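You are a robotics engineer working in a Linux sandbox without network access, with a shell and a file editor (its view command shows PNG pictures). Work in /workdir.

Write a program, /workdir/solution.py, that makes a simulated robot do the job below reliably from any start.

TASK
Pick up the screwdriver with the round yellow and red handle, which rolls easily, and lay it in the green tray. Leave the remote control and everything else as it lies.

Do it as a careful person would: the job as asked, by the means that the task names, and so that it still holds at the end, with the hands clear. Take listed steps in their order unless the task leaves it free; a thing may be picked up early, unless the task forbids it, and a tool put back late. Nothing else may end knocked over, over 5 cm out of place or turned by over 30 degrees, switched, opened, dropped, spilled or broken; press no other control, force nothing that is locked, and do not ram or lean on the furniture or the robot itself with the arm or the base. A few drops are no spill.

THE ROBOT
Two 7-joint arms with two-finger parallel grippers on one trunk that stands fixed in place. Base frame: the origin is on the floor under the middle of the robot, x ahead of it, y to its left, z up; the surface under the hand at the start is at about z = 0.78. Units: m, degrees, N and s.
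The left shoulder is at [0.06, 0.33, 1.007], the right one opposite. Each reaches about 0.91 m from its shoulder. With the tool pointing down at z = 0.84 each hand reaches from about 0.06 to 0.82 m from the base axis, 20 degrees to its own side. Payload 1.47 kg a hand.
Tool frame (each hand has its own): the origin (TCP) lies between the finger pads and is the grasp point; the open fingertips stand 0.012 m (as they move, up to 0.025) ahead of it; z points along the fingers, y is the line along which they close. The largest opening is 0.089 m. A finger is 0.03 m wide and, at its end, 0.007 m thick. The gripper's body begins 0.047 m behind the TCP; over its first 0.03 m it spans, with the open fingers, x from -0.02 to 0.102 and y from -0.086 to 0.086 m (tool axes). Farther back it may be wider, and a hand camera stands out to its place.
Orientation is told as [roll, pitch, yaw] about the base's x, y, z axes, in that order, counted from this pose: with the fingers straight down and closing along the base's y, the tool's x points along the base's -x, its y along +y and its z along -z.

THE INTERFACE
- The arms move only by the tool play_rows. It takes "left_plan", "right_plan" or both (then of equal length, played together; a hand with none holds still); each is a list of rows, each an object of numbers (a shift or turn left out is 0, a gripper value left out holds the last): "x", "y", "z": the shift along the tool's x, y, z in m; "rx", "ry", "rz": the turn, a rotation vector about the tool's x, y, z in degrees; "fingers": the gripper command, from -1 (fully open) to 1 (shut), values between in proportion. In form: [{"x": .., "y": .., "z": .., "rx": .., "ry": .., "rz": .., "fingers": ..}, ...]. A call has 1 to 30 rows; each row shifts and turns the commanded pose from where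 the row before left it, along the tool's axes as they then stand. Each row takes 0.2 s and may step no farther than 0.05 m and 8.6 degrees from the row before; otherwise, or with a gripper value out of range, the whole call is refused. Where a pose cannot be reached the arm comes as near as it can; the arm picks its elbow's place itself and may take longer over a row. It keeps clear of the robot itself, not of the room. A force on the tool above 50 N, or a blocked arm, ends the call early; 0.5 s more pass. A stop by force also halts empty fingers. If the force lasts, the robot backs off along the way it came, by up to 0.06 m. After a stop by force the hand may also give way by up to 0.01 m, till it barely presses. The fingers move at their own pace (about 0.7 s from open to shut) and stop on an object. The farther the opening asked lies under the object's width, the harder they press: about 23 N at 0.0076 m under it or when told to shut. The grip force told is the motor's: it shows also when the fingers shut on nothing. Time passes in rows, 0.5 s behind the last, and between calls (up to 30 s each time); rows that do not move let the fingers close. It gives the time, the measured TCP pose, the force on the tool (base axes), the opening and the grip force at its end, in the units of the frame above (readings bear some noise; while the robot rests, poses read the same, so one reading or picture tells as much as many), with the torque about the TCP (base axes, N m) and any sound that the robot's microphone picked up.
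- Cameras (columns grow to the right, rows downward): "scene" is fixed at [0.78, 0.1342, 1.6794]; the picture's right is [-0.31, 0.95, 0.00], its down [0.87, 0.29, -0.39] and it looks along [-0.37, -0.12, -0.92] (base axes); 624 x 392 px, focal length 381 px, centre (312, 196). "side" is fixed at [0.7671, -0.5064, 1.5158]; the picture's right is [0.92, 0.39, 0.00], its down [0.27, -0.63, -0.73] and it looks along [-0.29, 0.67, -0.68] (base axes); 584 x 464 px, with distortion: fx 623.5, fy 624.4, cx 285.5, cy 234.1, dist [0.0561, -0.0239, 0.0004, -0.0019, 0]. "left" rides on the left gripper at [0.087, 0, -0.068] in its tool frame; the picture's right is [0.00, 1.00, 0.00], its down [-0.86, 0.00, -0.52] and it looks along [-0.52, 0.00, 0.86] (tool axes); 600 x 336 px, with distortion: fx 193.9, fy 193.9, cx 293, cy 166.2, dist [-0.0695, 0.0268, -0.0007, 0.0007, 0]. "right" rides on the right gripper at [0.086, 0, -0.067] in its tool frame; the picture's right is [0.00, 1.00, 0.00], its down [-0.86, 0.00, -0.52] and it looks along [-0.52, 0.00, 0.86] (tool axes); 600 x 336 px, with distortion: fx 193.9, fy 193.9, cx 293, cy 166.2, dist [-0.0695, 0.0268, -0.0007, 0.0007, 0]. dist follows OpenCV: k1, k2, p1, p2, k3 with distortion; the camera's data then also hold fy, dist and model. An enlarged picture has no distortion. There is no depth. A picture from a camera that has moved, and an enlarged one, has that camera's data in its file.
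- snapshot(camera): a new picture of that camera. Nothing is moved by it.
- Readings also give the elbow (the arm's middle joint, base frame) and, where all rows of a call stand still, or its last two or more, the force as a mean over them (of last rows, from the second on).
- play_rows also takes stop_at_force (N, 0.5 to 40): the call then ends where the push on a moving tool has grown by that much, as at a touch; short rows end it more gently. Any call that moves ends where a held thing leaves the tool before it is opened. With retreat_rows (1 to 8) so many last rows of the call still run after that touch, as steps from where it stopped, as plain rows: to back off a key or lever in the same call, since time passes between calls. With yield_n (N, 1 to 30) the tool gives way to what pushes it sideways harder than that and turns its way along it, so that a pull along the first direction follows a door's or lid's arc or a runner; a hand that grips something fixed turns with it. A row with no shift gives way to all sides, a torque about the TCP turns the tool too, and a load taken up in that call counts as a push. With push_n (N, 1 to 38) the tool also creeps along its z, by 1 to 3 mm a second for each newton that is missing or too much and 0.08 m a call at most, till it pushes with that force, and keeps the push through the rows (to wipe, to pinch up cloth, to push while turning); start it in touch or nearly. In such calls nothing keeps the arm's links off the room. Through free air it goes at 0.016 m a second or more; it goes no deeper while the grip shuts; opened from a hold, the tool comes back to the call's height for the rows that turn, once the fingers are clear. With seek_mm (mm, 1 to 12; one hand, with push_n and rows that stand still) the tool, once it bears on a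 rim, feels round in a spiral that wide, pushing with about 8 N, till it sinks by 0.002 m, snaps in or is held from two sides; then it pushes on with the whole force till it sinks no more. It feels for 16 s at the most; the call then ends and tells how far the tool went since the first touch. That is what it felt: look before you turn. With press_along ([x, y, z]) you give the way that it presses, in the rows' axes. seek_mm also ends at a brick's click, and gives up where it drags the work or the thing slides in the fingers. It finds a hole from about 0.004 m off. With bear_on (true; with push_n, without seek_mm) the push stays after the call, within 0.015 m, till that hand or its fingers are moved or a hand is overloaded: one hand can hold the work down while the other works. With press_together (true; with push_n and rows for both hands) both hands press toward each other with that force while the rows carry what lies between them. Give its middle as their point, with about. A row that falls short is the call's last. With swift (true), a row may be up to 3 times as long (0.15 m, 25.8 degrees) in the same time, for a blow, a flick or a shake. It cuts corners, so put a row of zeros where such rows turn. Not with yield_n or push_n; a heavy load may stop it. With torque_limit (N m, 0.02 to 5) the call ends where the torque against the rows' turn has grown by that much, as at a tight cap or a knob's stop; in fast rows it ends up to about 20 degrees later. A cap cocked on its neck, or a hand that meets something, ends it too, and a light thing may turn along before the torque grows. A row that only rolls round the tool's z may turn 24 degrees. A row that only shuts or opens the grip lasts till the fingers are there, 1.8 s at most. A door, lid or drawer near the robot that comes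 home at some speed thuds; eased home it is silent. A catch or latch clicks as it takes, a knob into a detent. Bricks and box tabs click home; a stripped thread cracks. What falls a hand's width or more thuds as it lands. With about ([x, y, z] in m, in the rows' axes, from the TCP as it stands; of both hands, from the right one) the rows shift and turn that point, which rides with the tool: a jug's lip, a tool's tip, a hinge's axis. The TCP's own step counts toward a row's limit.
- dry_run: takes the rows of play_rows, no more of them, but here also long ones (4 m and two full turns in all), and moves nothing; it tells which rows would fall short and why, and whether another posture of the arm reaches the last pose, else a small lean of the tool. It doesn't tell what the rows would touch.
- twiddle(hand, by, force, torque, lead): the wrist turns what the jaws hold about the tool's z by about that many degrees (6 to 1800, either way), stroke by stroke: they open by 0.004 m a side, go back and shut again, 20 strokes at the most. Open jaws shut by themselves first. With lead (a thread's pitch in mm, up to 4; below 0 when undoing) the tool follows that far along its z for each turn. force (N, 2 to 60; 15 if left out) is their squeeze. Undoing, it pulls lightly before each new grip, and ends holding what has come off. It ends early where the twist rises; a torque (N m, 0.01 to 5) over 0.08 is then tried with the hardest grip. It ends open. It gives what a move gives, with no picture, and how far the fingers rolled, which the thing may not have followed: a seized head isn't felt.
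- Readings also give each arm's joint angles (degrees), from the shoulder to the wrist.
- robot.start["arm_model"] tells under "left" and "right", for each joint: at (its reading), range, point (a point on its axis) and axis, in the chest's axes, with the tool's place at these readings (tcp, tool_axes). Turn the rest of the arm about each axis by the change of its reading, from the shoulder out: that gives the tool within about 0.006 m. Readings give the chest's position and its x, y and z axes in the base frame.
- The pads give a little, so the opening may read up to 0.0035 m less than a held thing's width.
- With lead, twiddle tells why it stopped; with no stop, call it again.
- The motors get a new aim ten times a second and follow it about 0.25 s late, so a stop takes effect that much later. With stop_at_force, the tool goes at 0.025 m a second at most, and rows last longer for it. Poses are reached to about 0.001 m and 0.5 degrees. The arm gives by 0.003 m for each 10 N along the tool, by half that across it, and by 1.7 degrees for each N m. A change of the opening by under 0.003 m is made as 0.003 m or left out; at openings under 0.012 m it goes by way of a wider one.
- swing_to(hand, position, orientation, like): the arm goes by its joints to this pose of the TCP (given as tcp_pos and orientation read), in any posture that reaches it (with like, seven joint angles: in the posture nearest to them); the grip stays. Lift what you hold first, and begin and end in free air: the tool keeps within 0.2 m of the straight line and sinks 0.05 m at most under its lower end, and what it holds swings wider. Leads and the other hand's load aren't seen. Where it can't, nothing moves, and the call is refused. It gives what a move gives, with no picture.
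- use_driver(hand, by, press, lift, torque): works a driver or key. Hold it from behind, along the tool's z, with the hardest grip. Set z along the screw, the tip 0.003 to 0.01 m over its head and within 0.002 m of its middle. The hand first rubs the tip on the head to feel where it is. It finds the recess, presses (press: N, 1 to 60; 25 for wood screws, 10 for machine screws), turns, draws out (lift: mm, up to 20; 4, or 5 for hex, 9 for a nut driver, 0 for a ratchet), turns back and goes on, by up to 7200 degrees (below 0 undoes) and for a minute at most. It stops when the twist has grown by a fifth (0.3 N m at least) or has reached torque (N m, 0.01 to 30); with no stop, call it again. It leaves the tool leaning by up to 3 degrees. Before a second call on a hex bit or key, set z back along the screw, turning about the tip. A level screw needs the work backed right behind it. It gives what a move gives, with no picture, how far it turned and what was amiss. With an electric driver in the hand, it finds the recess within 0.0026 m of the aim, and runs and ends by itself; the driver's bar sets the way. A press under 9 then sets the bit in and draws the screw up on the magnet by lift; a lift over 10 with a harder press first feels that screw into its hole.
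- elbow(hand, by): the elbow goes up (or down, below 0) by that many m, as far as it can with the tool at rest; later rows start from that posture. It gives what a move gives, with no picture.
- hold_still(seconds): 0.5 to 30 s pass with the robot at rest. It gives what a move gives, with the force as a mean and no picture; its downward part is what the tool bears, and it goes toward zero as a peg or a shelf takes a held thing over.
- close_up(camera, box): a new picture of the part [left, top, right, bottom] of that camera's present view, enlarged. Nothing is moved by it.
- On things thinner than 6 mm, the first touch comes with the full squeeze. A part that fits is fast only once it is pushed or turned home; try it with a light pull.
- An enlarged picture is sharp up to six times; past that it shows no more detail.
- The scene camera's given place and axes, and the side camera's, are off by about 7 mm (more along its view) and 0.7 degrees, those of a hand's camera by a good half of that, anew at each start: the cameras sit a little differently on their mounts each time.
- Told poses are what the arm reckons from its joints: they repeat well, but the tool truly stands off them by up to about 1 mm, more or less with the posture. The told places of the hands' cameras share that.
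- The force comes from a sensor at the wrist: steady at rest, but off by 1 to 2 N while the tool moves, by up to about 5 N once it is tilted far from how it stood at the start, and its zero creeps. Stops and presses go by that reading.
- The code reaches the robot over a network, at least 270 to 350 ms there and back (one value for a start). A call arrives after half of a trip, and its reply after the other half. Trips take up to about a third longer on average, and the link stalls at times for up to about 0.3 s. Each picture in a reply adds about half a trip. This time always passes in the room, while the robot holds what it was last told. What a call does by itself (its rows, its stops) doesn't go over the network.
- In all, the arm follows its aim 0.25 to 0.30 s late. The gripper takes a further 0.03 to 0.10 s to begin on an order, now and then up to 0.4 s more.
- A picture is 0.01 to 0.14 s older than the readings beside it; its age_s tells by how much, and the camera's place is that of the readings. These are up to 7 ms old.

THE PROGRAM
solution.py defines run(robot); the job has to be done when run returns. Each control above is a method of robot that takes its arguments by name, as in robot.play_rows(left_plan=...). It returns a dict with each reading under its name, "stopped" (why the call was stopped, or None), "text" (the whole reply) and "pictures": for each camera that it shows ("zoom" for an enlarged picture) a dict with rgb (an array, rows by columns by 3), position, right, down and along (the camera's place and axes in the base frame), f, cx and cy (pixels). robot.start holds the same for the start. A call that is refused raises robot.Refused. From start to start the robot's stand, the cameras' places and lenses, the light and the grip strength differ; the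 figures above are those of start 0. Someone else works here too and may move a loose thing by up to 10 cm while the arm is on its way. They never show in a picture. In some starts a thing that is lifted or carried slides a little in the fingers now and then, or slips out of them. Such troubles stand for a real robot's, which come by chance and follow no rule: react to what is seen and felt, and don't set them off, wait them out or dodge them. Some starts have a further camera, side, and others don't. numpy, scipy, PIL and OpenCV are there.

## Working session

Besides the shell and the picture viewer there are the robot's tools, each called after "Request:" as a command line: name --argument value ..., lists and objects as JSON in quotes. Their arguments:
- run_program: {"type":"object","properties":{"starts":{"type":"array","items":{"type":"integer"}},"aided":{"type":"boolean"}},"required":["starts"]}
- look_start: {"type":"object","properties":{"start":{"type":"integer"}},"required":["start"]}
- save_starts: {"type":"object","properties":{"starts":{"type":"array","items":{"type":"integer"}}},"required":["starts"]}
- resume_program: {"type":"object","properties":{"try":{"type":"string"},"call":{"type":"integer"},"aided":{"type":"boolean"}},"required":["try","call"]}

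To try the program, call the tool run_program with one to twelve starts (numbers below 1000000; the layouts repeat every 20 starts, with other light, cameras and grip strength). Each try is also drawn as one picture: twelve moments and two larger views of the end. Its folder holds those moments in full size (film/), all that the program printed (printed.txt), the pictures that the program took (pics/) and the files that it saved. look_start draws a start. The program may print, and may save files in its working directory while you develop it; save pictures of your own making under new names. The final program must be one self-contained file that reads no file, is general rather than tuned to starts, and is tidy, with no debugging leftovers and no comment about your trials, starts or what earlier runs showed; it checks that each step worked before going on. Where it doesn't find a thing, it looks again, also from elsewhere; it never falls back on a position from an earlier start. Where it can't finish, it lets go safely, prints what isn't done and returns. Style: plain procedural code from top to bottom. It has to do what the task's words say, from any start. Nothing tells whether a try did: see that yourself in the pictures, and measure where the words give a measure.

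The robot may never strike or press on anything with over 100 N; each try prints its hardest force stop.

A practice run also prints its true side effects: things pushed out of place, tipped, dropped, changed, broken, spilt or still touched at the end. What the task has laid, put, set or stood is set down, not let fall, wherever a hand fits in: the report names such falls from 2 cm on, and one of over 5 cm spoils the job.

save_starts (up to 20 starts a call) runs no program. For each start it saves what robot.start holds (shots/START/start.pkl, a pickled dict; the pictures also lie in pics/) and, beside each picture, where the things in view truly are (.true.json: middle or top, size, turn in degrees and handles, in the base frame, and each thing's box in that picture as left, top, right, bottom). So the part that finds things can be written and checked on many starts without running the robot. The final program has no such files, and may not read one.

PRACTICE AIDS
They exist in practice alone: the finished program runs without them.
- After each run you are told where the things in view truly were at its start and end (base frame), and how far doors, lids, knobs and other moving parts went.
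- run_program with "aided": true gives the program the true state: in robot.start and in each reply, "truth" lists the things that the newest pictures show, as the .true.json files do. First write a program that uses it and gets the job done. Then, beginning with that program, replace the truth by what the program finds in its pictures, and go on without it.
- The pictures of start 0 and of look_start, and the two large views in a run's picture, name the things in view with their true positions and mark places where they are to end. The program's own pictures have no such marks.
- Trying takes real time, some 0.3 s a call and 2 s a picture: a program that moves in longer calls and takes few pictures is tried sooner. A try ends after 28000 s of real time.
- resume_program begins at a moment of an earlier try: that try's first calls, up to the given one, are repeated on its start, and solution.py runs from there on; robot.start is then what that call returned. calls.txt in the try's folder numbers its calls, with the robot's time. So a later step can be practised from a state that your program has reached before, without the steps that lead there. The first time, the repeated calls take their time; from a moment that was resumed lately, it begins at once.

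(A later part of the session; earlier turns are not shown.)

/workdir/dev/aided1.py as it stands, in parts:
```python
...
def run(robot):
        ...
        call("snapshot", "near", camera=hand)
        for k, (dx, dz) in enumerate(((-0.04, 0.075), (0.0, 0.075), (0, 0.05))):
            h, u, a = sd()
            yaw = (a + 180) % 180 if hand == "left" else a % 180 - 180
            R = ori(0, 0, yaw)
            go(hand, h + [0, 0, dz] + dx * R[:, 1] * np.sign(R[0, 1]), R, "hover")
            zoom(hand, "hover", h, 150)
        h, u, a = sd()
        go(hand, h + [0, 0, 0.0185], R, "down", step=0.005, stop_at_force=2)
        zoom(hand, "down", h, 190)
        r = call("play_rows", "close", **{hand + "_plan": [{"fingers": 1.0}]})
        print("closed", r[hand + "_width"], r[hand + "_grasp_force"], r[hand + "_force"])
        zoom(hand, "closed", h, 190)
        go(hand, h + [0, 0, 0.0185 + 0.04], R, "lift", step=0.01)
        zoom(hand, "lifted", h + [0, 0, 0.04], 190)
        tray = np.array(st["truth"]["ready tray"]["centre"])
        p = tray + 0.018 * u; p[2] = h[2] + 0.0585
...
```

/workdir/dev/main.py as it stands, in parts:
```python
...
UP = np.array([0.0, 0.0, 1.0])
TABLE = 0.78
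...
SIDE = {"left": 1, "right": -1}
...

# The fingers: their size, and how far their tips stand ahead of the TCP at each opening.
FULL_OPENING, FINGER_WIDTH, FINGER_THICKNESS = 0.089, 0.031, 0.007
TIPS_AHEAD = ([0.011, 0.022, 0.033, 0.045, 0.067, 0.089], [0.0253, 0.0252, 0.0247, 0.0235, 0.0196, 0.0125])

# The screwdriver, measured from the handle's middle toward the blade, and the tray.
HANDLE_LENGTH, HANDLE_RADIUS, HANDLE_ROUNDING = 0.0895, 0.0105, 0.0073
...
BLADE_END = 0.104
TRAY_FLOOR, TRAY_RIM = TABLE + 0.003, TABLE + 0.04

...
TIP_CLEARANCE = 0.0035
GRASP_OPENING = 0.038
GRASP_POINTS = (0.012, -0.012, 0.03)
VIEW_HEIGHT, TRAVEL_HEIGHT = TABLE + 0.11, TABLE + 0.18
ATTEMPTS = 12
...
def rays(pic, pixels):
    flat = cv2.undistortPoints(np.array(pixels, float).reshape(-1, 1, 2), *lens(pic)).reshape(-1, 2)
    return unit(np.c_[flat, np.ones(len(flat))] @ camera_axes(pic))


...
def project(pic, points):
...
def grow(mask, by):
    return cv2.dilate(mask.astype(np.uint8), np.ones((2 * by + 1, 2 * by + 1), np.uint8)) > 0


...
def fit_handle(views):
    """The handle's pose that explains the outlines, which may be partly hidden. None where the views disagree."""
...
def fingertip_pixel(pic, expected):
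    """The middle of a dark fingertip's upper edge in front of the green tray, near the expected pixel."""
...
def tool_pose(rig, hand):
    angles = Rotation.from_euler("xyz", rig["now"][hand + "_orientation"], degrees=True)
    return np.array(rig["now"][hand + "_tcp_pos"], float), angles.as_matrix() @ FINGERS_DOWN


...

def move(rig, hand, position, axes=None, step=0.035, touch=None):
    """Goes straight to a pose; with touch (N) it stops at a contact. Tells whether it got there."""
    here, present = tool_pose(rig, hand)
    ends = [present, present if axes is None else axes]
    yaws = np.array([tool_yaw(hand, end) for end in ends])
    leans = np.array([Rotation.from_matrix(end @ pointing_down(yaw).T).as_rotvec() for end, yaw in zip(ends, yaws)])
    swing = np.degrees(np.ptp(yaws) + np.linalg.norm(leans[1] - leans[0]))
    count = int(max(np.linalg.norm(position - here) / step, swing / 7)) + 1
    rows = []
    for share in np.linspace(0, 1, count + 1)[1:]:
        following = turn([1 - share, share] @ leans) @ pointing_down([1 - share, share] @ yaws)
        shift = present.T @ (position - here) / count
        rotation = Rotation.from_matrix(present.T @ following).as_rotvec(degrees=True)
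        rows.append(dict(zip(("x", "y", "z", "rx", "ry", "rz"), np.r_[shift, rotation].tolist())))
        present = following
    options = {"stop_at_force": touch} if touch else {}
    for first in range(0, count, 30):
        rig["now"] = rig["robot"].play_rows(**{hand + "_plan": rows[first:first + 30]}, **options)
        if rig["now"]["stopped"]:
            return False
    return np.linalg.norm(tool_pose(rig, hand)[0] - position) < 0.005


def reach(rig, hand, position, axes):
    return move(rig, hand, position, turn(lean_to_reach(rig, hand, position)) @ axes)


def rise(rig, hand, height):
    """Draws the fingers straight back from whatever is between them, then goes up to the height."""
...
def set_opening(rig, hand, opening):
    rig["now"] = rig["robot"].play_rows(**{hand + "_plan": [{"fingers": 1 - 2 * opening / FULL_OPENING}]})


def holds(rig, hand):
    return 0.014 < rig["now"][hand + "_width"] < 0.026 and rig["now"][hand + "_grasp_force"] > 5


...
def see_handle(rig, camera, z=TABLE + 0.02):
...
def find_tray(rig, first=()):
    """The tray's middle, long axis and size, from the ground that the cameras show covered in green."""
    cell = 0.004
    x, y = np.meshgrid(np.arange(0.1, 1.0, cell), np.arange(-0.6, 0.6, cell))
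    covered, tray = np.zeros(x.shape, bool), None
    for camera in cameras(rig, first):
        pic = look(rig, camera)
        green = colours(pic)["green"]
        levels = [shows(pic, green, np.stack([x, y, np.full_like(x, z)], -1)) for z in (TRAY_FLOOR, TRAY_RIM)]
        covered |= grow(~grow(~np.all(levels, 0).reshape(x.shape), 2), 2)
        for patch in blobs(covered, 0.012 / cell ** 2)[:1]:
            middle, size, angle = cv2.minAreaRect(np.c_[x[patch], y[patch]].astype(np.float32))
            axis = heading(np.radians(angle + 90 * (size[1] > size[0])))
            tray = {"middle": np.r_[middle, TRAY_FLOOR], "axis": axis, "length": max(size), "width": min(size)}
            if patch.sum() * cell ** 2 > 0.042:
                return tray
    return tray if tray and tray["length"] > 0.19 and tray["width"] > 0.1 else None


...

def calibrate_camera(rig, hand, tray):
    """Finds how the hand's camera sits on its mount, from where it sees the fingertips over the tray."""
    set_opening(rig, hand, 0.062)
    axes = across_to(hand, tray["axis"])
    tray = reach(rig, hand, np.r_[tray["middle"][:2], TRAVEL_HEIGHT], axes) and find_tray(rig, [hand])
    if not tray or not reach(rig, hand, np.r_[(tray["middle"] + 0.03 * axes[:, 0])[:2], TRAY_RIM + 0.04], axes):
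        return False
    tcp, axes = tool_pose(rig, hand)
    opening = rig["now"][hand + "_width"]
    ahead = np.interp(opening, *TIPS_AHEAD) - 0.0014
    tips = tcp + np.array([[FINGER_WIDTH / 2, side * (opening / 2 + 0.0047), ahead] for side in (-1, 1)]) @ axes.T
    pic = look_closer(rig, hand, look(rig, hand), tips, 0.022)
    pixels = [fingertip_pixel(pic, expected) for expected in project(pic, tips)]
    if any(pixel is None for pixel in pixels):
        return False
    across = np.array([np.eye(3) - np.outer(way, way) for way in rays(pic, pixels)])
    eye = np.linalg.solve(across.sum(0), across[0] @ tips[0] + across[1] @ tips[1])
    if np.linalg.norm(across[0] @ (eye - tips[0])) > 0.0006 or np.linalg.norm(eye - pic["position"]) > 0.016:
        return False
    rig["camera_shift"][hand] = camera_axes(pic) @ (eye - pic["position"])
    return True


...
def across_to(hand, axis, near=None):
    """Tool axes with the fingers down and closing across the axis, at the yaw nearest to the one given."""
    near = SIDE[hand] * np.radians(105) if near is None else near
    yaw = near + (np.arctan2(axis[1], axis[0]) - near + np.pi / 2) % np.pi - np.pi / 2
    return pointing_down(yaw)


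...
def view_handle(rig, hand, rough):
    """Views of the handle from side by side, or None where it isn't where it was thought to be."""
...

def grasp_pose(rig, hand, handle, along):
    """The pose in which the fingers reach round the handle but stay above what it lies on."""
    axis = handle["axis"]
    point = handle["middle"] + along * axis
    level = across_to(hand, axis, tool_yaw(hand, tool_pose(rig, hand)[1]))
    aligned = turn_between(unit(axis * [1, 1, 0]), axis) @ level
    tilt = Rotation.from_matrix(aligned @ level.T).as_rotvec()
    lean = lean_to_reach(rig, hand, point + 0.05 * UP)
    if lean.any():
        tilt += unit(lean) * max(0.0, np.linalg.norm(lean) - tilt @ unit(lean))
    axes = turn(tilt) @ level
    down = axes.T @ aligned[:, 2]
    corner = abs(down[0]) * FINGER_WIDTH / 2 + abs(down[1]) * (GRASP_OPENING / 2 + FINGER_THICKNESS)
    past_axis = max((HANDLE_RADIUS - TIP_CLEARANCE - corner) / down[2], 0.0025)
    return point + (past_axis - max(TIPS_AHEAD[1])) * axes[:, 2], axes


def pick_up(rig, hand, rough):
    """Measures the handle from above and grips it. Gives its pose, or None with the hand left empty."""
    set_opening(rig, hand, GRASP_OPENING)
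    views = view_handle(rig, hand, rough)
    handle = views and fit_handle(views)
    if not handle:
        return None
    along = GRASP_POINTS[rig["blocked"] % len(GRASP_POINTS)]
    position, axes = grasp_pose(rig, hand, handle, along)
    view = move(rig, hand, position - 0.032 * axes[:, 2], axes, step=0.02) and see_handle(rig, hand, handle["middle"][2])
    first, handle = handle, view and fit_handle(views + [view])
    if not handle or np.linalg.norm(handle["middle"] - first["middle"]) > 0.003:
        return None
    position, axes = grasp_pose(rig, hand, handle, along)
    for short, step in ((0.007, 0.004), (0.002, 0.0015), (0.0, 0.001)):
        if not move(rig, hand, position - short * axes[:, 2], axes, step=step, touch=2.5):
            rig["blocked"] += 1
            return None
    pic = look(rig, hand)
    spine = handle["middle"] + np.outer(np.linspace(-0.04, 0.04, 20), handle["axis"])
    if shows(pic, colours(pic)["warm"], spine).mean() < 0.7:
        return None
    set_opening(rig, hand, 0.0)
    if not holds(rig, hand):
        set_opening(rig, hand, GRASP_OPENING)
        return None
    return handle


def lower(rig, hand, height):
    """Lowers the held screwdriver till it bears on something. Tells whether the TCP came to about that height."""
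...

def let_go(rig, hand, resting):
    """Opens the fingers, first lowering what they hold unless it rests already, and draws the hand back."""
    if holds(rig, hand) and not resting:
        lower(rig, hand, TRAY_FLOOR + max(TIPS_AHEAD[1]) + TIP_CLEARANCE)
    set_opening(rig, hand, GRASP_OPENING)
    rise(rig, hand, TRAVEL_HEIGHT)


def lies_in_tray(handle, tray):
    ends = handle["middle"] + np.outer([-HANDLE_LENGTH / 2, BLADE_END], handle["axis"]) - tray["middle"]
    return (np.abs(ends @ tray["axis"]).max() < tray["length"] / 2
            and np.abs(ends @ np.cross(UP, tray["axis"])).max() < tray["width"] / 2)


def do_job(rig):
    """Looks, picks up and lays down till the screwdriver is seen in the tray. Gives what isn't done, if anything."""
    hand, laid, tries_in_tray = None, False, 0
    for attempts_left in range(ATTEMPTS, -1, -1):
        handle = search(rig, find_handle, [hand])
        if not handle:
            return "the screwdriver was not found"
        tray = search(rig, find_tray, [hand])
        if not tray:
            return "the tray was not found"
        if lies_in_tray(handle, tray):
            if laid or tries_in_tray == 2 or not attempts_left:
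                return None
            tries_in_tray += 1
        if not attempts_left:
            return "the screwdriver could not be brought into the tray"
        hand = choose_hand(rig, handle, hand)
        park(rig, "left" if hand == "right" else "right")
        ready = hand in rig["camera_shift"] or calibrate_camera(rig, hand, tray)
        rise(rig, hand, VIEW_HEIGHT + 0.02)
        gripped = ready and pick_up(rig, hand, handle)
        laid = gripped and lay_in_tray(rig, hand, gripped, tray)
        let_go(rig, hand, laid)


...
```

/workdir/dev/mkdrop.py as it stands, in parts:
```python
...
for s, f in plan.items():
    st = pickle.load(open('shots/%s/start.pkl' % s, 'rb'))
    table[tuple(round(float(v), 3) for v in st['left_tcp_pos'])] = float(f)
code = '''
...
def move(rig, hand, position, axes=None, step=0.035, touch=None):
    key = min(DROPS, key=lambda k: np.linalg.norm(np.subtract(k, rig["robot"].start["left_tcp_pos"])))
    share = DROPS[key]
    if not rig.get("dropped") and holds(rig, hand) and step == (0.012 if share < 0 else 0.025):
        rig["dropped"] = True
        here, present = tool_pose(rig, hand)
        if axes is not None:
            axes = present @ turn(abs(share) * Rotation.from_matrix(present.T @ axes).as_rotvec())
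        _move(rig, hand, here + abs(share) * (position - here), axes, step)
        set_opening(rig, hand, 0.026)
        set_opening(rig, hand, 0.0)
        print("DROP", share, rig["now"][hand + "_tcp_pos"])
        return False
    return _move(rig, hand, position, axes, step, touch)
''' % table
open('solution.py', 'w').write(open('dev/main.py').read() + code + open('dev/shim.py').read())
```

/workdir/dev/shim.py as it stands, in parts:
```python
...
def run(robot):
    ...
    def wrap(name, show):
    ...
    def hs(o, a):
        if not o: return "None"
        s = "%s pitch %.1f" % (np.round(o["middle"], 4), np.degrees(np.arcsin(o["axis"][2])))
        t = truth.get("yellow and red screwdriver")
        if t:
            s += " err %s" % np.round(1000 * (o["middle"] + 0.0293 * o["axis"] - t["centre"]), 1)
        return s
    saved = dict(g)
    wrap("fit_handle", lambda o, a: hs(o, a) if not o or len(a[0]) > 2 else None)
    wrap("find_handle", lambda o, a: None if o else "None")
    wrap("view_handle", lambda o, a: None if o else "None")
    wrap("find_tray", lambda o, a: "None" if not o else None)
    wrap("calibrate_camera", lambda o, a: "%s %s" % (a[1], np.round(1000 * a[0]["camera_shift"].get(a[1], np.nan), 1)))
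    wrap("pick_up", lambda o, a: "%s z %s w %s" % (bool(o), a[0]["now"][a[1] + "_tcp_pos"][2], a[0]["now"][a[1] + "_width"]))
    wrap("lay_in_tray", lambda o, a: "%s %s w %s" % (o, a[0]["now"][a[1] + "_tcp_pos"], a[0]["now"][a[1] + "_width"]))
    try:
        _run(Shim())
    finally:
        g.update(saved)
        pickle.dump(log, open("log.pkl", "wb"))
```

```bash
cd /workdir && cp dev/main.py dev/main_v2.py && python3 - <<'E'
s=open('dev/main.py').read()
def sub(a,b,n=1):
    global s
    assert s.count(a)==n,(a,s.count(a))
    s=s.replace(a,b)
def block(start,end,new):
    global s
    i=s.index(start); j=s.index(end,i+1)
    s=s[:i]+new+s[j:]
sub('''# The fingers: their size, and how far their tips stand ahead of the TCP at each opening.
FULL_OPENING, FINGER_WIDTH, FINGER_THICKNESS = 0.089, 0.031, 0.007
''','''# The fingers: their size, and how far their tips stand ahead of the TCP at each opening.
FULL_OPENING, FINGER_WIDTH, TIP_THICKNESS, FINGER_THICKNESS = 0.089, 0.031, 0.007, 0.015
''')
sub('''0.0196, 0.0125])
''','''0.0196, 0.0125])
TIPS = max(TIPS_AHEAD[1])
''')
sub("TRAY_FLOOR, TRAY_RIM = TABLE + 0.003, TABLE + 0.04","TRAY_FLOOR, TRAY_RIM, TRAY_WALL = TABLE + 0.003, TABLE + 0.04, 0.003")
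sub('''GRASP_OPENING = 0.038
GRASP_POINTS = (0.012, -0.012, 0.03)
''','''GRASP_OPENING, LEAST_OPENING = 0.038, 0.027
GRASP_POINTS = (0.012, 0.03, -0.012)
''')
sub("(GRASP_OPENING / 2 + FINGER_THICKNESS)","(GRASP_OPENING / 2 + TIP_THICKNESS)")
sub("(past_axis - max(TIPS_AHEAD[1]))","(past_axis - TIPS)")
sub("TRAY_FLOOR + max(TIPS_AHEAD[1]) + TIP_CLEARANCE","TRAY_FLOOR + TIPS + TIP_CLEARANCE")
sub('''def move(rig, hand, position, axes=None, step=0.035, touch=None):
    """Goes straight to a pose; with touch (N) it stops at a contact. Tells whether it got there."""''','''def move(rig, hand, position, axes=None, step=0.035, **options):
    """Goes straight to a pose, with these options of play_rows. Tells whether it got there."""''')
sub('''    options = {"stop_at_force": touch} if touch else {}
''','')
s=s.replace("touch=","stop_at_force=")
sub("    cell = 0.004\n","    cell = 0.002\n")
sub("grow(~grow(~np.all(levels, 0).reshape(x.shape), 2), 2)","grow(~grow(~np.all(levels, 0).reshape(x.shape), 4), 4)")
sub('''            tray = {"middle": np.r_[middle, TRAY_FLOOR], "axis": axis, "length": max(size), "width": min(size)}''',
'''            tray = {"middle": np.r_[middle, TRAY_FLOOR], "axis": axis, "size": np.sort(size)[::-1] + cell}''')
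sub('''return tray if tray and tray["length"] > 0.19 and tray["width"] > 0.1 else None''','''return tray if tray and (tray["size"] > [0.19, 0.1]).all() else None''')
block("def calibrate_camera","    tcp, axes = tool_pose(rig, hand)\n    opening",'''def survey_tray(rig, hand, tray):
    """The tray as the hand's camera sees it from above."""
    axes = across_to(hand, tray["axis"])
    spot = np.r_[(tray["middle"] + 0.03 * axes[:, 0])[:2], TRAVEL_HEIGHT]
    return reach(rig, hand, spot, axes) and find_tray(rig, [hand])


def calibrate_camera(rig, hand, tray):
    """Finds how the hand's camera sits on its mount, from where it sees the fingertips over the tray."""
    set_opening(rig, hand, 0.062)
    axes = across_to(hand, tray["axis"])
    if not reach(rig, hand, np.r_[(tray["middle"] + 0.03 * axes[:, 0])[:2], TRAY_RIM + 0.04], axes):
        return False
''')
block("def grasp_pose","    level = across_to",'''def grasp_pose(rig, hand, handle, along):
    """The pose in which the fingers reach round the handle but stay above what it lies on."""
    axis = handle["axis"]
    point = handle["middle"] + along * axis
''')
block("def pick_up","    position, axes = grasp_pose(rig, hand, handle, along)\n    for short",'''def nearest_wall(tray, point):
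    """How far the point is from the tray's wall (below 0 inside the tray), and the way that leads away from it."""
    ways = np.array([tray["axis"], np.cross(UP, tray["axis"])])
    local = ways @ (point - tray["middle"])
    beyond = np.abs(local) - tray["size"] / 2
    side = beyond.argmax()
    return beyond[side], ways[side] * np.sign(local[side] * beyond[side])


def roll_away(rig, hand, point, away, gap, wanted):
    """Rolls the handle some way from the tray's wall, under the shut fingertips."""
    lead = max(FINGER_WIDTH / 2 + 0.003 - max(gap - 0.002, HANDLE_RADIUS), -0.005)
    stroke = 2 * min(FINGER_WIDTH / 2 - 0.002 - lead, wanted)
    top = point + lead * away + (HANDLE_RADIUS + TIPS) * UP
    set_opening(rig, hand, 0.0)
    if reach(rig, hand, np.r_[top[:2], VIEW_HEIGHT], across_to(hand, away, SIDE[hand] * np.pi / 4)):
        if move(rig, hand, top + 0.003 * UP, step=0.005, stop_at_force=2.5):
            move(rig, hand, top - 0.003 * UP, step=0.001, stop_at_force=2)
            move(rig, hand, tool_pose(rig, hand)[0] + stroke * away, step=0.002, push_n=3)
        rise(rig, hand, VIEW_HEIGHT)


def make_room(rig, hand, handle, along, tray):
    """Fits the opening to the room beside the tray's wall. Where there is too little, it rolls the handle instead."""
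    point = handle["middle"] + along * handle["axis"]
    beyond, away = nearest_wall(tray, point)
    gap = max(beyond, -beyond - TRAY_WALL)
    opening = 2 * (gap - FINGER_THICKNESS - 0.003)
    if opening > GRASP_OPENING or abs(away @ handle["axis"]) > 0.7 or point[2] > TRAY_FLOOR + HANDLE_RADIUS + 0.006:
        return True
    if opening < LEAST_OPENING - 0.002:
        roll_away(rig, hand, point, away, gap, (LEAST_OPENING - opening) / 2 + 0.002)
        return False
    set_opening(rig, hand, max(opening, LEAST_OPENING))
    return True


def pick_up(rig, hand, rough, tray):
    """Measures the handle from above and grips it. Gives its pose, or None with the hand left empty."""
    set_opening(rig, hand, GRASP_OPENING)
    along = GRASP_POINTS[rig["blocked"] % len(GRASP_POINTS)]
    views = view_handle(rig, hand, rough)
    handle = views and fit_handle(views)
    if not (handle and make_room(rig, hand, handle, along, tray)):
        return None
    position, axes = grasp_pose(rig, hand, handle, along)
    above = position - max(0.032, TRAY_RIM + TIPS + 0.008 - position[2]) * axes[:, 2]
    view = move(rig, hand, above, axes, step=0.02) and see_handle(rig, hand, handle["middle"][2])
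    first, handle = handle, view and fit_handle(views + [view])
    if not handle or np.linalg.norm(handle["middle"] - first["middle"]) > 0.003:
        return None
''')
sub('''    if not holds(rig, hand):
        set_opening(rig, hand, GRASP_OPENING)
        return None
    return handle
''','''    return handle if holds(rig, hand) else None
''')
block("def let_go","def do_job",'''def let_go(rig, hand, resting):
    """Parts shut fingers, first lowering what they hold unless it rests already, and draws the hand back."""
    if holds(rig, hand) and not resting:
        lower(rig, hand, TRAY_FLOOR + TIPS + TIP_CLEARANCE)
    if rig["now"][hand + "_width"] < LEAST_OPENING - 0.002:
        set_opening(rig, hand, GRASP_OPENING if resting else LEAST_OPENING)
    rise(rig, hand, TRAVEL_HEIGHT)


def lies_in_tray(handle, tray):
    ends = handle["middle"] + np.outer([-HANDLE_LENGTH / 2, BLADE_END], handle["axis"])
    return all(nearest_wall(tray, end)[0] < 0 for end in ends)


''')
sub('''        ready = hand in rig["camera_shift"] or calibrate_camera(rig, hand, tray)
        rise(rig, hand, VIEW_HEIGHT + 0.02)
        gripped = ready and pick_up(rig, hand, handle)
''','''        tray = survey_tray(rig, hand, tray)
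        ready = tray and (hand in rig["camera_shift"] or calibrate_camera(rig, hand, tray))
        rise(rig, hand, VIEW_HEIGHT + 0.02)
        gripped = ready and pick_up(rig, hand, handle, tray)
''')
sub("tries_in_tray == 2","tries_in_tray == 5")
open('dev/main.py','w').write(s)
d=open('dev/mkdrop.py').read()
d=d.replace("step=0.035, touch=None):","step=0.035, **options):").replace("axes, step, touch)","axes, step, **options)")
open('dev/mkdrop.py','w').write(d)
sh=open('dev/shim.py').read()
sh=sh.replace("len(a[0]) > 2","len(a[0]) > 3")
sh=sh.replace('''    wrap("pick_up"''','''    wrap("roll_away", lambda o, a: "gap %.4f wanted %.4f" % a[4:6])
    wrap("survey_tray", lambda o, a: o and "%s %s" % (np.round(o["middle"][:2], 3), np.round(o["size"], 3)))
    wrap("pick_up"''')
open('dev/shim.py','w').write(sh)
E
python3 dev/mkdrop.py 5:0.55 6:0.55 4:0.53 && python3 -c "import solution; print(solution.DROPS)"
```

```text
{(0.441, 0.142, 1.051): 0.55, (0.413, 0.21, 1.053): 0.55, (0.425, 0.183, 1.041): 0.53}
```

Request:
run_program --starts '[4,5,6]' --aided true

```text
start 4: the program ran to its end; ended at 213 s after 173 calls; force stops 0; side effects: none; picture: runs/010_start4/film.png
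truly, at the start (base frame, m): yellow and red screwdriver middle [0.688, 0.007, 0.808], turned -75.0 degrees; ready tray top [0.42, -0.05, 0.783], turned 0.0 degrees; remote control middle [0.708, -0.004, 0.788], turned -83.0 degrees; cell tester middle [0.605, 0.265, 0.794], turned -90.0 degrees; cell tester slider middle [0.623, 0.293, 0.807], slid to -0.0 (shut 0.0, open 0.004); white corner bracket middle [0.595, 0.063, 0.781], turned -90.0 degrees; ready tray middle [0.42, -0.05, 0.8], turned 0.0 degrees; heating plate dial middle [0.586, 0.373, 0.811], turned to 0.0 degrees (shut 0.0, open 270.0); phone battery middle [0.646, 0.126, 0.786], turned -125.0 degrees; charger start key middle [0.573, -0.363, 0.797], slid to -0.0 (shut 0.0, open 0.002); spare phone battery middle [0.6, -0.244, 0.782], turned -88.0 degrees; opened phone middle [0.657, 0.119, 0.786], turned -125.0 degrees; steel shield plate middle [0.667, 0.156, 0.78], turned -90.0 degrees; mobile phone middle [0.597, -0.126, 0.784], turned 2.0 degrees; remote list key middle [0.623, 0.002, 0.797], slid to -0.0 (shut 0.0, open 0.001); triple-a cell middle [0.678, 0.265, 0.789], turned -90.0 degrees
truly, at the end (base frame, m): yellow and red screwdriver middle [0.421, -0.051, 0.794], turned -90.0 degrees; ready tray top [0.42, -0.05, 0.783], turned 0.0 degrees; remote control middle [0.708, -0.004, 0.788], turned -83.0 degrees; heating plate dial middle [0.586, 0.373, 0.811], turned to 0.0 degrees (shut 0.0, open 270.0); charger start key middle [0.573, -0.363, 0.797], slid to -0.0 (shut 0.0, open 0.002); cell tester slider middle [0.623, 0.293, 0.807], slid to -0.0 (shut 0.0, open 0.004); cell tester middle [0.605, 0.265, 0.794], turned -90.0 degrees; spare phone battery middle [0.6, -0.244,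 0.782], turned -88.0 degrees; battery charger middle [0.635, -0.335, 0.799], turned -90.0 degrees; heating plate middle [0.66, 0.435, 0.815], turned -90.0 degrees; ready tray middle [0.42, -0.05, 0.8], turned 0.0 degrees; mobile phone middle [0.601, -0.126, 0.784], turned -1.0 degrees; triple-a cell middle [0.678, 0.265, 0.789], turned -90.0 degrees; triple-a cell middle [0.695, 0.265, 0.789], turned -90.0 degrees; soldering iron lead middle [0.688, -0.426, 0.788]; cell dish middle [0.695, 0.265, 0.787], turned -90.0 degrees
truly, parts that move: cell tester slider slides from 0 (shut) to 4 (open) mm: -0 at the start, -0 to -0 on the way, -0 at the end; heating plate dial turns from 0 (shut) to 270 (open) degrees: 0 at the start, 0 to 0 on the way, 0 at the end; charger start key slides from 0 (shut) to 2 (open) mm: -0 at the start, -0 to -0 on the way, -0 at the end; remote list key slides from 0 (shut) to 1 (open) mm: -0 at the start, -0 to -0 on the way, -0 at the end; remote last key slides from 0 (shut) to 1 (open) mm: -0 at the start, -0 to -0 on the way, -0 at the end; remote number nine key slides from 0 (shut) to 1 (open) mm: -0 at the start, -0 to -0 on the way, -0 at the end; remote number zero key slides from 0 (shut) to 1 (open) mm: -0 at the start, -0 to -0 on the way, -0 at the end; remote number seven key slides from 0 (shut) to 1 (open) mm: -0 at the start, -0 to -0 on the way, -0 at the end
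survey_tray [ 0.415 -0.051] [0.256 0.196]
calibrate_camera right [ 4.6 -0.5 -6.6]
fit_handle [ 0.6958 -0.0213  0.8081] pitch -0.3 err [ 0.1 -0.  -0.1]
pick_up True z 0.8261 w 0.0208
  T screwdriver [0.532, -0.025, 0.791] -90.0 20
DROP 0.53 [0.5461, -0.0405, 0.8607]
lay_in_tray False [0.5461, -0.0405, 0.8607] w 0.0
survey_tray [ 0.42 -0.05] [0.262 0.202]
  T screwdriver [0.537, -0.024, 0.79] -90.0 47
  T screwdriver [0.537, -0.024, 0.79] -90.0 45
roll_away gap 0.0109 wanted 0.0226
pick_up False z 0.889 w 0.0
survey_tray [ 0.421 -0.05 ] [0.262 0.204]
  T screwdriver [0.543, -0.024, 0.791] -90.0 77
  T screwdriver [0.546, -0.024, 0.79] -90.0 90
roll_away gap 0.0139 wanted 0.0196
pick_up False z 0.8889 w 0.0
survey_tray [ 0.42 -0.05] [0.262 0.202]
  T screwdriver [0.554, -0.024, 0.791] -90.0 128
  T obile phone [0.6, -0.126, 0.784] 0.0 0
  T screwdriver [0.555, -0.024, 0.79] -91.0 135
roll_away gap 0.0252 wanted 0.0083
pick_up False z 0.8895 w 0.0
survey_tray [ 0.421 -0.05 ] [0.262 0.204]
fit_handle [ 0.5544 -0.0533  0.7907] pitch -0.4 err [-0.2  0.   0.6]
pick_up False z 0.8144 w 0.0268
survey_tray [ 0.42 -0.05] [0.262 0.202]
fit_handle [ 0.5546 -0.0531  0.791 ] pitch -0.4 err [0.  0.2 0.8]
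pick_up True z 0.8097 w 0.0208
lay_in_tray True [0.4206, -0.0497, 0.8166] w 0.0208
  T screwdriver [0.421, -0.051, 0.794] -90.0 135
The screwdriver lies in the tray.

start 5: the program ran to its end; ended at 148 s after 124 calls; force stops 0; side effects: none; picture: runs/010_start5/film.png
truly, at the start (base frame, m): yellow and red screwdriver middle [0.638, 0.007, 0.808], turned -75.0 degrees; ready tray top [0.37, -0.05, 0.783], turned 0.0 degrees; remote control middle [0.658, -0.004, 0.788], turned -83.0 degrees; spare phone battery middle [0.55, -0.244, 0.782], turned -88.0 degrees; mobile phone middle [0.547, -0.126, 0.784], turned 2.0 degrees; ready tray middle [0.37, -0.05, 0.8], turned 0.0 degrees; charger start key middle [0.523, -0.363, 0.797], slid to -0.0 (shut 0.0, open 0.002); white corner bracket middle [0.545, 0.064, 0.781], turned -90.0 degrees; glue spreader middle [0.618, -0.161, 0.786], turned -88.0 degrees; phone battery middle [0.596, 0.126, 0.786], turned -125.0 degrees; battery charger middle [0.585, -0.335, 0.799], turned -90.0 degrees; cell tester middle [0.555, 0.265, 0.794], turned -90.0 degrees; cell tester slider middle [0.573, 0.293, 0.807], slid to -0.0 (shut 0.0, open 0.004); opened phone middle [0.607, 0.119, 0.786], turned -125.0 degrees; remote list key middle [0.573, 0.002, 0.797], slid to -0.0 (shut 0.0, open 0.001); remote last key middle [0.577, -0.03, 0.797], slid to -0.0 (shut 0.0, open 0.001)
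truly, at the end (base frame, m): yellow and red screwdriver middle [0.37, -0.047, 0.794], turned -90.0 degrees; ready tray top [0.37, -0.05, 0.783], turned 0.0 degrees; remote control middle [0.658, -0.004, 0.788], turned -83.0 degrees; heating plate dial middle [0.536, 0.373, 0.811], turned to 0.0 degrees (shut 0.0, open 270.0); charger start key middle [0.523, -0.363, 0.797], slid to -0.0 (shut 0.0, open 0.002); cell tester slider middle [0.573, 0.293, 0.807], slid to -0.0 (shut 0.0, open 0.004); cell tester middle [0.555, 0.265, 0.794], turned -90.0 degrees; battery charger middle [0.585, -0.335, 0.799], turned -90.0 degrees; spare phone battery middle [0.55, -0.244, 0.782], turned -88.0 degrees; heating plate middle [0.61, 0.435, 0.815], turned -90.0 degrees; triple-a cell middle [0.628, 0.265, 0.789], turned -90.0 degrees; mobile phone middle [0.549, -0.126, 0.784], turned 1.0 degrees; triple-a cell middle [0.645, 0.265, 0.789], turned -90.0 degrees; soldering iron lead middle [0.638, -0.426, 0.788]; cell dish middle [0.645, 0.265, 0.787], turned -90.0 degrees; ready tray middle [0.37, -0.05, 0.8], turned 0.0 degrees
truly, parts that move: charger start key slides from 0 (shut) to 2 (open) mm: -0 at the start, -0 to -0 on the way, -0 at the end; cell tester slider slides from 0 (shut) to 4 (open) mm: -0 at the start, -0 to -0 on the way, -0 at the end; remote list key slides from 0 (shut) to 1 (open) mm: -0 at the start, -0 to -0 on the way, -0 at the end; remote last key slides from 0 (shut) to 1 (open) mm: -0 at the start, -0 to -0 on the way, -0 at the end; heating plate dial turns from 0 (shut) to 270 (open) degrees: 0 at the start, 0 to 0 on the way, 0 at the end; remote number nine key slides from 0 (shut) to 1 (open) mm: -0 at the start, -0 to -0 on the way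, -0 at the end; remote number zero key slides from 0 (shut) to 1 (open) mm: -0 at the start, -0 to -0 on the way, -0 at the end; remote number six key slides from 0 (shut) to 1 (open) mm: -0 at the start, -0 to -0 on the way, -0 at the end
survey_tray [ 0.369 -0.045] [0.264 0.204]
calibrate_camera right [0.5 2.  6.2]
fit_handle [ 0.6455 -0.0215  0.807 ] pitch 0.1 err [-0.  -0.2 -1. ]
pick_up True z 0.8254 w 0.0208
  T screwdriver [0.494, -0.025, 0.79] -101.0 90
DROP 0.55 [0.492, -0.0396, 0.8604]
lay_in_tray False [0.492, -0.0396, 0.8604] w 0.0
survey_tray [ 0.369 -0.048] [0.258 0.2  ]
  T screwdriver [0.507, -0.023, 0.79] -103.0 135
roll_away gap 0.0218 wanted 0.0117
pick_up False z 0.8891 w 0.0
survey_tray [ 0.369 -0.048] [0.258 0.2  ]
fit_handle [ 0.5007 -0.0518  0.7901] pitch 0.1 err [ 0.3 -0.2  0.1]
pick_up False z 0.8131 w 0.0329
survey_tray [ 0.37  -0.047] [0.256 0.202]
fit_handle [ 0.5007 -0.0519  0.7899] pitch 0.3 err [ 0.3 -0.3  0.1]
pick_up True z 0.8082 w 0.0208
lay_in_tray True [0.3689, -0.0452, 0.8122] w 0.0208
The screwdriver lies in the tray.

start 6: the program ran to its end; ended at 235 s after 202 calls; force stops 0; side effects: none; picture: runs/010_start6/film.png
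truly, at the start (base frame, m): yellow and red screwdriver middle [0.688, 0.057, 0.808], turned -75.0 degrees; ready tray top [0.42, 0.0, 0.783], turned 0.0 degrees; remote control middle [0.708, 0.046, 0.788], turned -83.0 degrees; ready tray middle [0.42, 0.0, 0.8], turned 0.0 degrees; white corner bracket middle [0.595, 0.113, 0.781], turned -90.0 degrees; cell tester middle [0.605, 0.315, 0.794], turned -90.0 degrees; cell tester slider middle [0.623, 0.343, 0.807], slid to -0.0 (shut 0.0, open 0.004); phone battery middle [0.646, 0.176, 0.786], turned -125.0 degrees; heating plate dial middle [0.586, 0.423, 0.811], turned to 0.0 degrees (shut 0.0, open 270.0); remote list key middle [0.623, 0.052, 0.797], slid to -0.0 (shut 0.0, open 0.001); opened phone middle [0.657, 0.169, 0.786], turned -125.0 degrees; remote number seven key middle [0.634, 0.053, 0.797], slid to -0.0 (shut 0.0, open 0.001); steel shield plate middle [0.667, 0.206, 0.78], turned -90.0 degrees; remote number zero key middle [0.625, 0.036, 0.797], slid to -0.0 (shut 0.0, open 0.001); remote number four key middle [0.646, 0.055, 0.797], slid to -0.0 (shut 0.0, open 0.001); remote number eight key middle [0.636, 0.038, 0.797], slid to -0.0 (shut 0.0, open 0.001)
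truly, at the end (base frame, m): yellow and red screwdriver middle [0.418, 0.0, 0.794], turned -90.0 degrees; ready tray top [0.42, 0.0, 0.783], turned 0.0 degrees; remote control middle [0.708, 0.046, 0.788], turned -83.0 degrees; charger start key middle [0.573, -0.313, 0.797], slid to -0.0 (shut 0.0, open 0.002); heating plate dial middle [0.586, 0.423, 0.811], turned to 0.0 degrees (shut 0.0, open 270.0); cell tester slider middle [0.623, 0.343, 0.807], slid to -0.0 (shut 0.0, open 0.004); cell tester middle [0.605, 0.315, 0.794], turned -90.0 degrees; battery charger middle [0.635, -0.285, 0.799], turned -90.0 degrees; spare phone battery middle [0.6, -0.194, 0.782], turned -88.0 degrees; heating plate middle [0.66, 0.485, 0.815], turned -90.0 degrees; triple-a cell middle [0.678, 0.315, 0.789], turned -90.0 degrees; white corner bracket middle [0.595, 0.113, 0.781], turned -90.0 degrees; phone battery middle [0.646, 0.176, 0.786], turned -125.0 degrees; soldering iron lead middle [0.688, -0.376, 0.788]; soldering iron middle [0.724, -0.435, 0.821], turned 90.0 degrees; triple-a cell middle [0.695, 0.315, 0.789], turned -90.0 degrees
truly, parts that move: cell tester slider slides from 0 (shut) to 4 (open) mm: -0 at the start, -0 to -0 on the way, -0 at the end; heating plate dial turns from 0 (shut) to 270 (open) degrees: 0 at the start, 0 to 0 on the way, 0 at the end; remote list key slides from 0 (shut) to 1 (open) mm: -0 at the start, -0 to -0 on the way, -0 at the end; remote number seven key slides from 0 (shut) to 1 (open) mm: -0 at the start, -0 to -0 on the way, -0 at the end; remote number zero key slides from 0 (shut) to 1 (open) mm: -0 at the start, -0 to -0 on the way, -0 at the end; remote number four key slides from 0 (shut) to 1 (open) mm: -0 at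 the start, -0 to -0 on the way, -0 at the end; remote number eight key slides from 0 (shut) to 1 (open) mm: -0 at the start, -0 to -0 on the way, -0 at the end; charger start key slides from 0 (shut) to 2 (open) mm: -0 at the start, -0 to -0 on the way, -0 at the end
survey_tray [0.417 0.001] [0.251 0.193]
calibrate_camera left [ -2.7  -0.  -10.3]
fit_handle [0.6952 0.0294 0.8067] pitch -0.4 err [-0.7  0.6 -1.6]
pick_up True z 0.8244 w 0.0207
  T screwdriver [0.532, 0.024, 0.79] -90.0 45
DROP 0.55 [0.5401, 0.0094, 0.8611]
lay_in_tray False [0.5401, 0.0094, 0.8611] w 0.0
survey_tray [ 0.418 -0.   ] [0.262 0.202]
  T screwdriver [0.541, 0.023, 0.791] -90.0 25
  T screwdriver [0.537, 0.023, 0.79] -90.0 45
roll_away gap 0.0127 wanted 0.0208
pick_up False z 0.8903 w 0.0
survey_tray [0.419 0.001] [0.26  0.204]
  T screwdriver [0.546, 0.024, 0.791] -90.0 3
  T screwdriver [0.546, 0.024, 0.79] -90.0 0
roll_away gap 0.0160 wanted 0.0175
pick_up False z 0.8904 w 0.0
survey_tray [0.418 0.001] [0.26  0.202]
  T screwdriver [0.551, 0.025, 0.791] -90.0 27
roll_away gap 0.0262 wanted 0.0073
pick_up False z 0.8908 w 0.0
survey_tray [0.42  0.001] [0.26  0.202]
  T screwdriver [0.554, 0.025, 0.79] -91.0 45
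roll_away gap 0.0299 wanted 0.0036
pick_up False z 0.8896 w 0.0
survey_tray [0.418 0.002] [0.262 0.202]
fit_handle [ 0.5529 -0.0037  0.7899] pitch -0.3 err [-0.9  0.6 -0.2]
pick_up False z 0.8134 w 0.0319
survey_tray [0.418 0.001] [0.26  0.202]
fit_handle [ 0.5529 -0.0036  0.7898] pitch -0.4 err [-0.9  0.7 -0.4]
pick_up True z 0.807 w 0.0207
lay_in_tray True [0.4179, 0.0018, 0.8113] w 0.0207
The screwdriver lies in the tray.
```

```bash
cd /workdir
cat > dev/t15.py <<'E'
import pickle, glob, sys, numpy as np, cv2
sys.path.insert(0,'dev')
import main as m
seen=set()
for run in sorted(glob.glob('runs/00[5678]*')+glob.glob('runs/01*')):
    try: log=pickle.load(open(run+'/log.pkl','rb'))
    except Exception: continue
    s=run.split('start')[1]
    if s in seen: continue
    seen.add(s)
    line=[l for l in open(run+'/printed.txt') if l.startswith('calibrate')][0]; hand=line.split()[1]
    i=[i for i,l in enumerate(log) if l[0]=='fn:calibrate_camera'][0]
    ks=[k for k in range(i) if log[k][0]=='close_up' and log[k][1]['camera']==hand]
    k=ks[0]
    pic=log[k][2]['pictures']['zoom']
    now=[l[2] for l in log[:k] if l[0]=='play_rows'][-1]
    tcp,axes=m.tool_pose({'now':now},hand); opening=now[hand+'_width']
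    ahead=np.interp(opening,*m.TIPS_AHEAD)-0.0014
    tips=tcp+np.array([[m.FINGER_WIDTH/2,side*(opening/2+0.0047),ahead] for side in (-1,1)])@axes.T
    ex=m.project(pic,tips); px=[m.fingertip_pixel(pic,e) for e in ex]
    across=np.array([np.eye(3)-np.outer(w,w) for w in m.rays(pic,px)])
    eye=np.linalg.solve(across.sum(0),across[0]@tips[0]+across[1]@tips[1])
    rgb=pic['rgb'].astype(float); g=rgb[...,1]-(rgb[...,0]+rgb[...,2])/2; mm=pic['f']/115
    con=[]
    for p in px:
        l,t=(p-4*mm).astype(int); pa=g[t:int(p[1]+4*mm),l:int(p[0]+4*mm)]; con.append(np.median(pa[:5])-np.percentile(pa,4))
    print(s,hand[0],'res %.2f shift %.1f off %.1f contrast %d'%(1000*np.linalg.norm(across[0]@(eye-tips[0])),1000*np.linalg.norm(eye-pic['position']),np.abs(np.array(px)-ex).max()/mm,min(con)),end=' | ')
E
python3 dev/t15.py
cat > dev/mkdrop2.py <<'E'
import pickle, sys
table = {}
for a in sys.argv[1:]:
    s, f = a.split(':')
    st = pickle.load(open('shots/%s/start.pkl' % s, 'rb'))
    table[tuple(round(float(v), 3) for v in st['left_tcp_pos'])] = f
code = '''

# ---- practice only: drop in motion (a number: the row), or stale positions (h: handle, t: tray)
CASES = %r
def case(rig):
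    return CASES[min(CASES, key=lambda k: np.linalg.norm(np.subtract(k, rig["robot"].start["left_tcp_pos"])))]
_move, _find_handle, _survey_tray, _lay = move, find_handle, survey_tray, lay_in_tray
def move(rig, hand, position, axes=None, step=0.035, **options):
    if case(rig).isdigit() and not rig.get("dropped") and holds(rig, hand) and step == 0.025:
        rig["dropped"] = True
        robot, row = rig["robot"], int(case(rig))
        class Cut:
            def play_rows(self, **kw):
                rows = kw[hand + "_plan"][:row + 3]
                rows[row]["fingers"] = 0.2
                return robot.play_rows(**{hand + "_plan": rows})
        rig["robot"] = Cut()
        _move(rig, hand, position, axes, step)
        rig["robot"] = robot
        set_opening(rig, hand, 0.0)
        print("DROP", row, rig["now"][hand + "_tcp_pos"])
        return False
    return _move(rig, hand, position, axes, step, **options)
def find_handle(rig, first=()):
    found = _find_handle(rig, first)
    if case(rig) == "h" and not rig.get("stale"):
        rig["stale"] = True
        found["middle"] = found["middle"] + [-0.06, -0.08, 0]
    return found
def lay_in_tray(rig, hand, handle, tray):
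    if case(rig) in "ht":
        tray = dict(tray, middle=tray["middle"] + ([0.07, 0.07, 0] if case(rig) == "t" else [-0.03, -0.09, 0]))
    return _lay(rig, hand, handle, tray)
''' % table
open('solution.py', 'w').write(open('dev/main.py').read() + code + open('dev/shim.py').read())
E
python3 dev/mkdrop2.py 8:0 9:1 10:2 11:3 12:6 13:h 14:t && python3 -c "import solution; print(solution.CASES)"
```

```text
10 r res 0.08 shift 2.8 off 2.2 contrast 37 | 11 r res 0.09 shift 6.2 off 4.6 contrast 48 | 12 r res 0.01 shift 5.5 off 4.3 contrast 25 | 13 r res 0.22 shift 4.7 off 4.7 contrast 37 | 14 r res 0.05 shift 5.1 off 2.9 contrast 45 | 15 r res 0.15 shift 4.4 off 3.2 contrast 30 | 16 r res 0.12 shift 2.9 off 2.6 contrast 40 | 23 l res 0.11 shift 7.1 off 4.9 contrast 37 | 24 r res 0.06 shift 4.6 off 1.5 contrast 41 | 25 r res 0.12 shift 3.9 off 2.3 contrast 44 | 26 l res 0.04 shift 5.8 off 5.9 contrast 42 | 27 r res 0.02 shift 2.1 off 1.8 contrast 31 | 28 r res 0.00 shift 4.2 off 1.7 contrast 38 | 29 l res 0.10 shift 3.8 off 1.9 contrast 34 | 30 r res 0.07 shift 6.6 off 4.6 contrast 44 | 31 r res 0.03 shift 4.4 off 2.5 contrast 43 | 0 l res 0.04 shift 5.4 off 3.8 contrast 34 | 1 r res 0.02 shift 2.6 off 2.6 contrast 47 | 2 r res 0.06 shift 3.0 off 2.7 contrast 42 | 3 l res 0.05 shift 5.8 off 5.2 contrast 47 | 4 r res 0.15 shift 8.0 off 6.4 contrast 55 | 5 r res 0.09 shift 5.7 off 2.1 contrast 49 | 6 l res 0.13 shift 11.9 off 6.7 contrast 40 | 7 r res 0.22 shift 7.9 off 5.3 contrast 36 | {(0.374, 0.117, 1.069): '0', (0.364, 0.146, 1.095): '1', (0.486, 0.223, 0.997): '2', (0.431, 0.168, 0.999): '3', (0.425, 0.183, 1.064): '6', (0.429, 0.173, 1.026): 'h', (0.37, 0.127, 1.099): 't'}
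```

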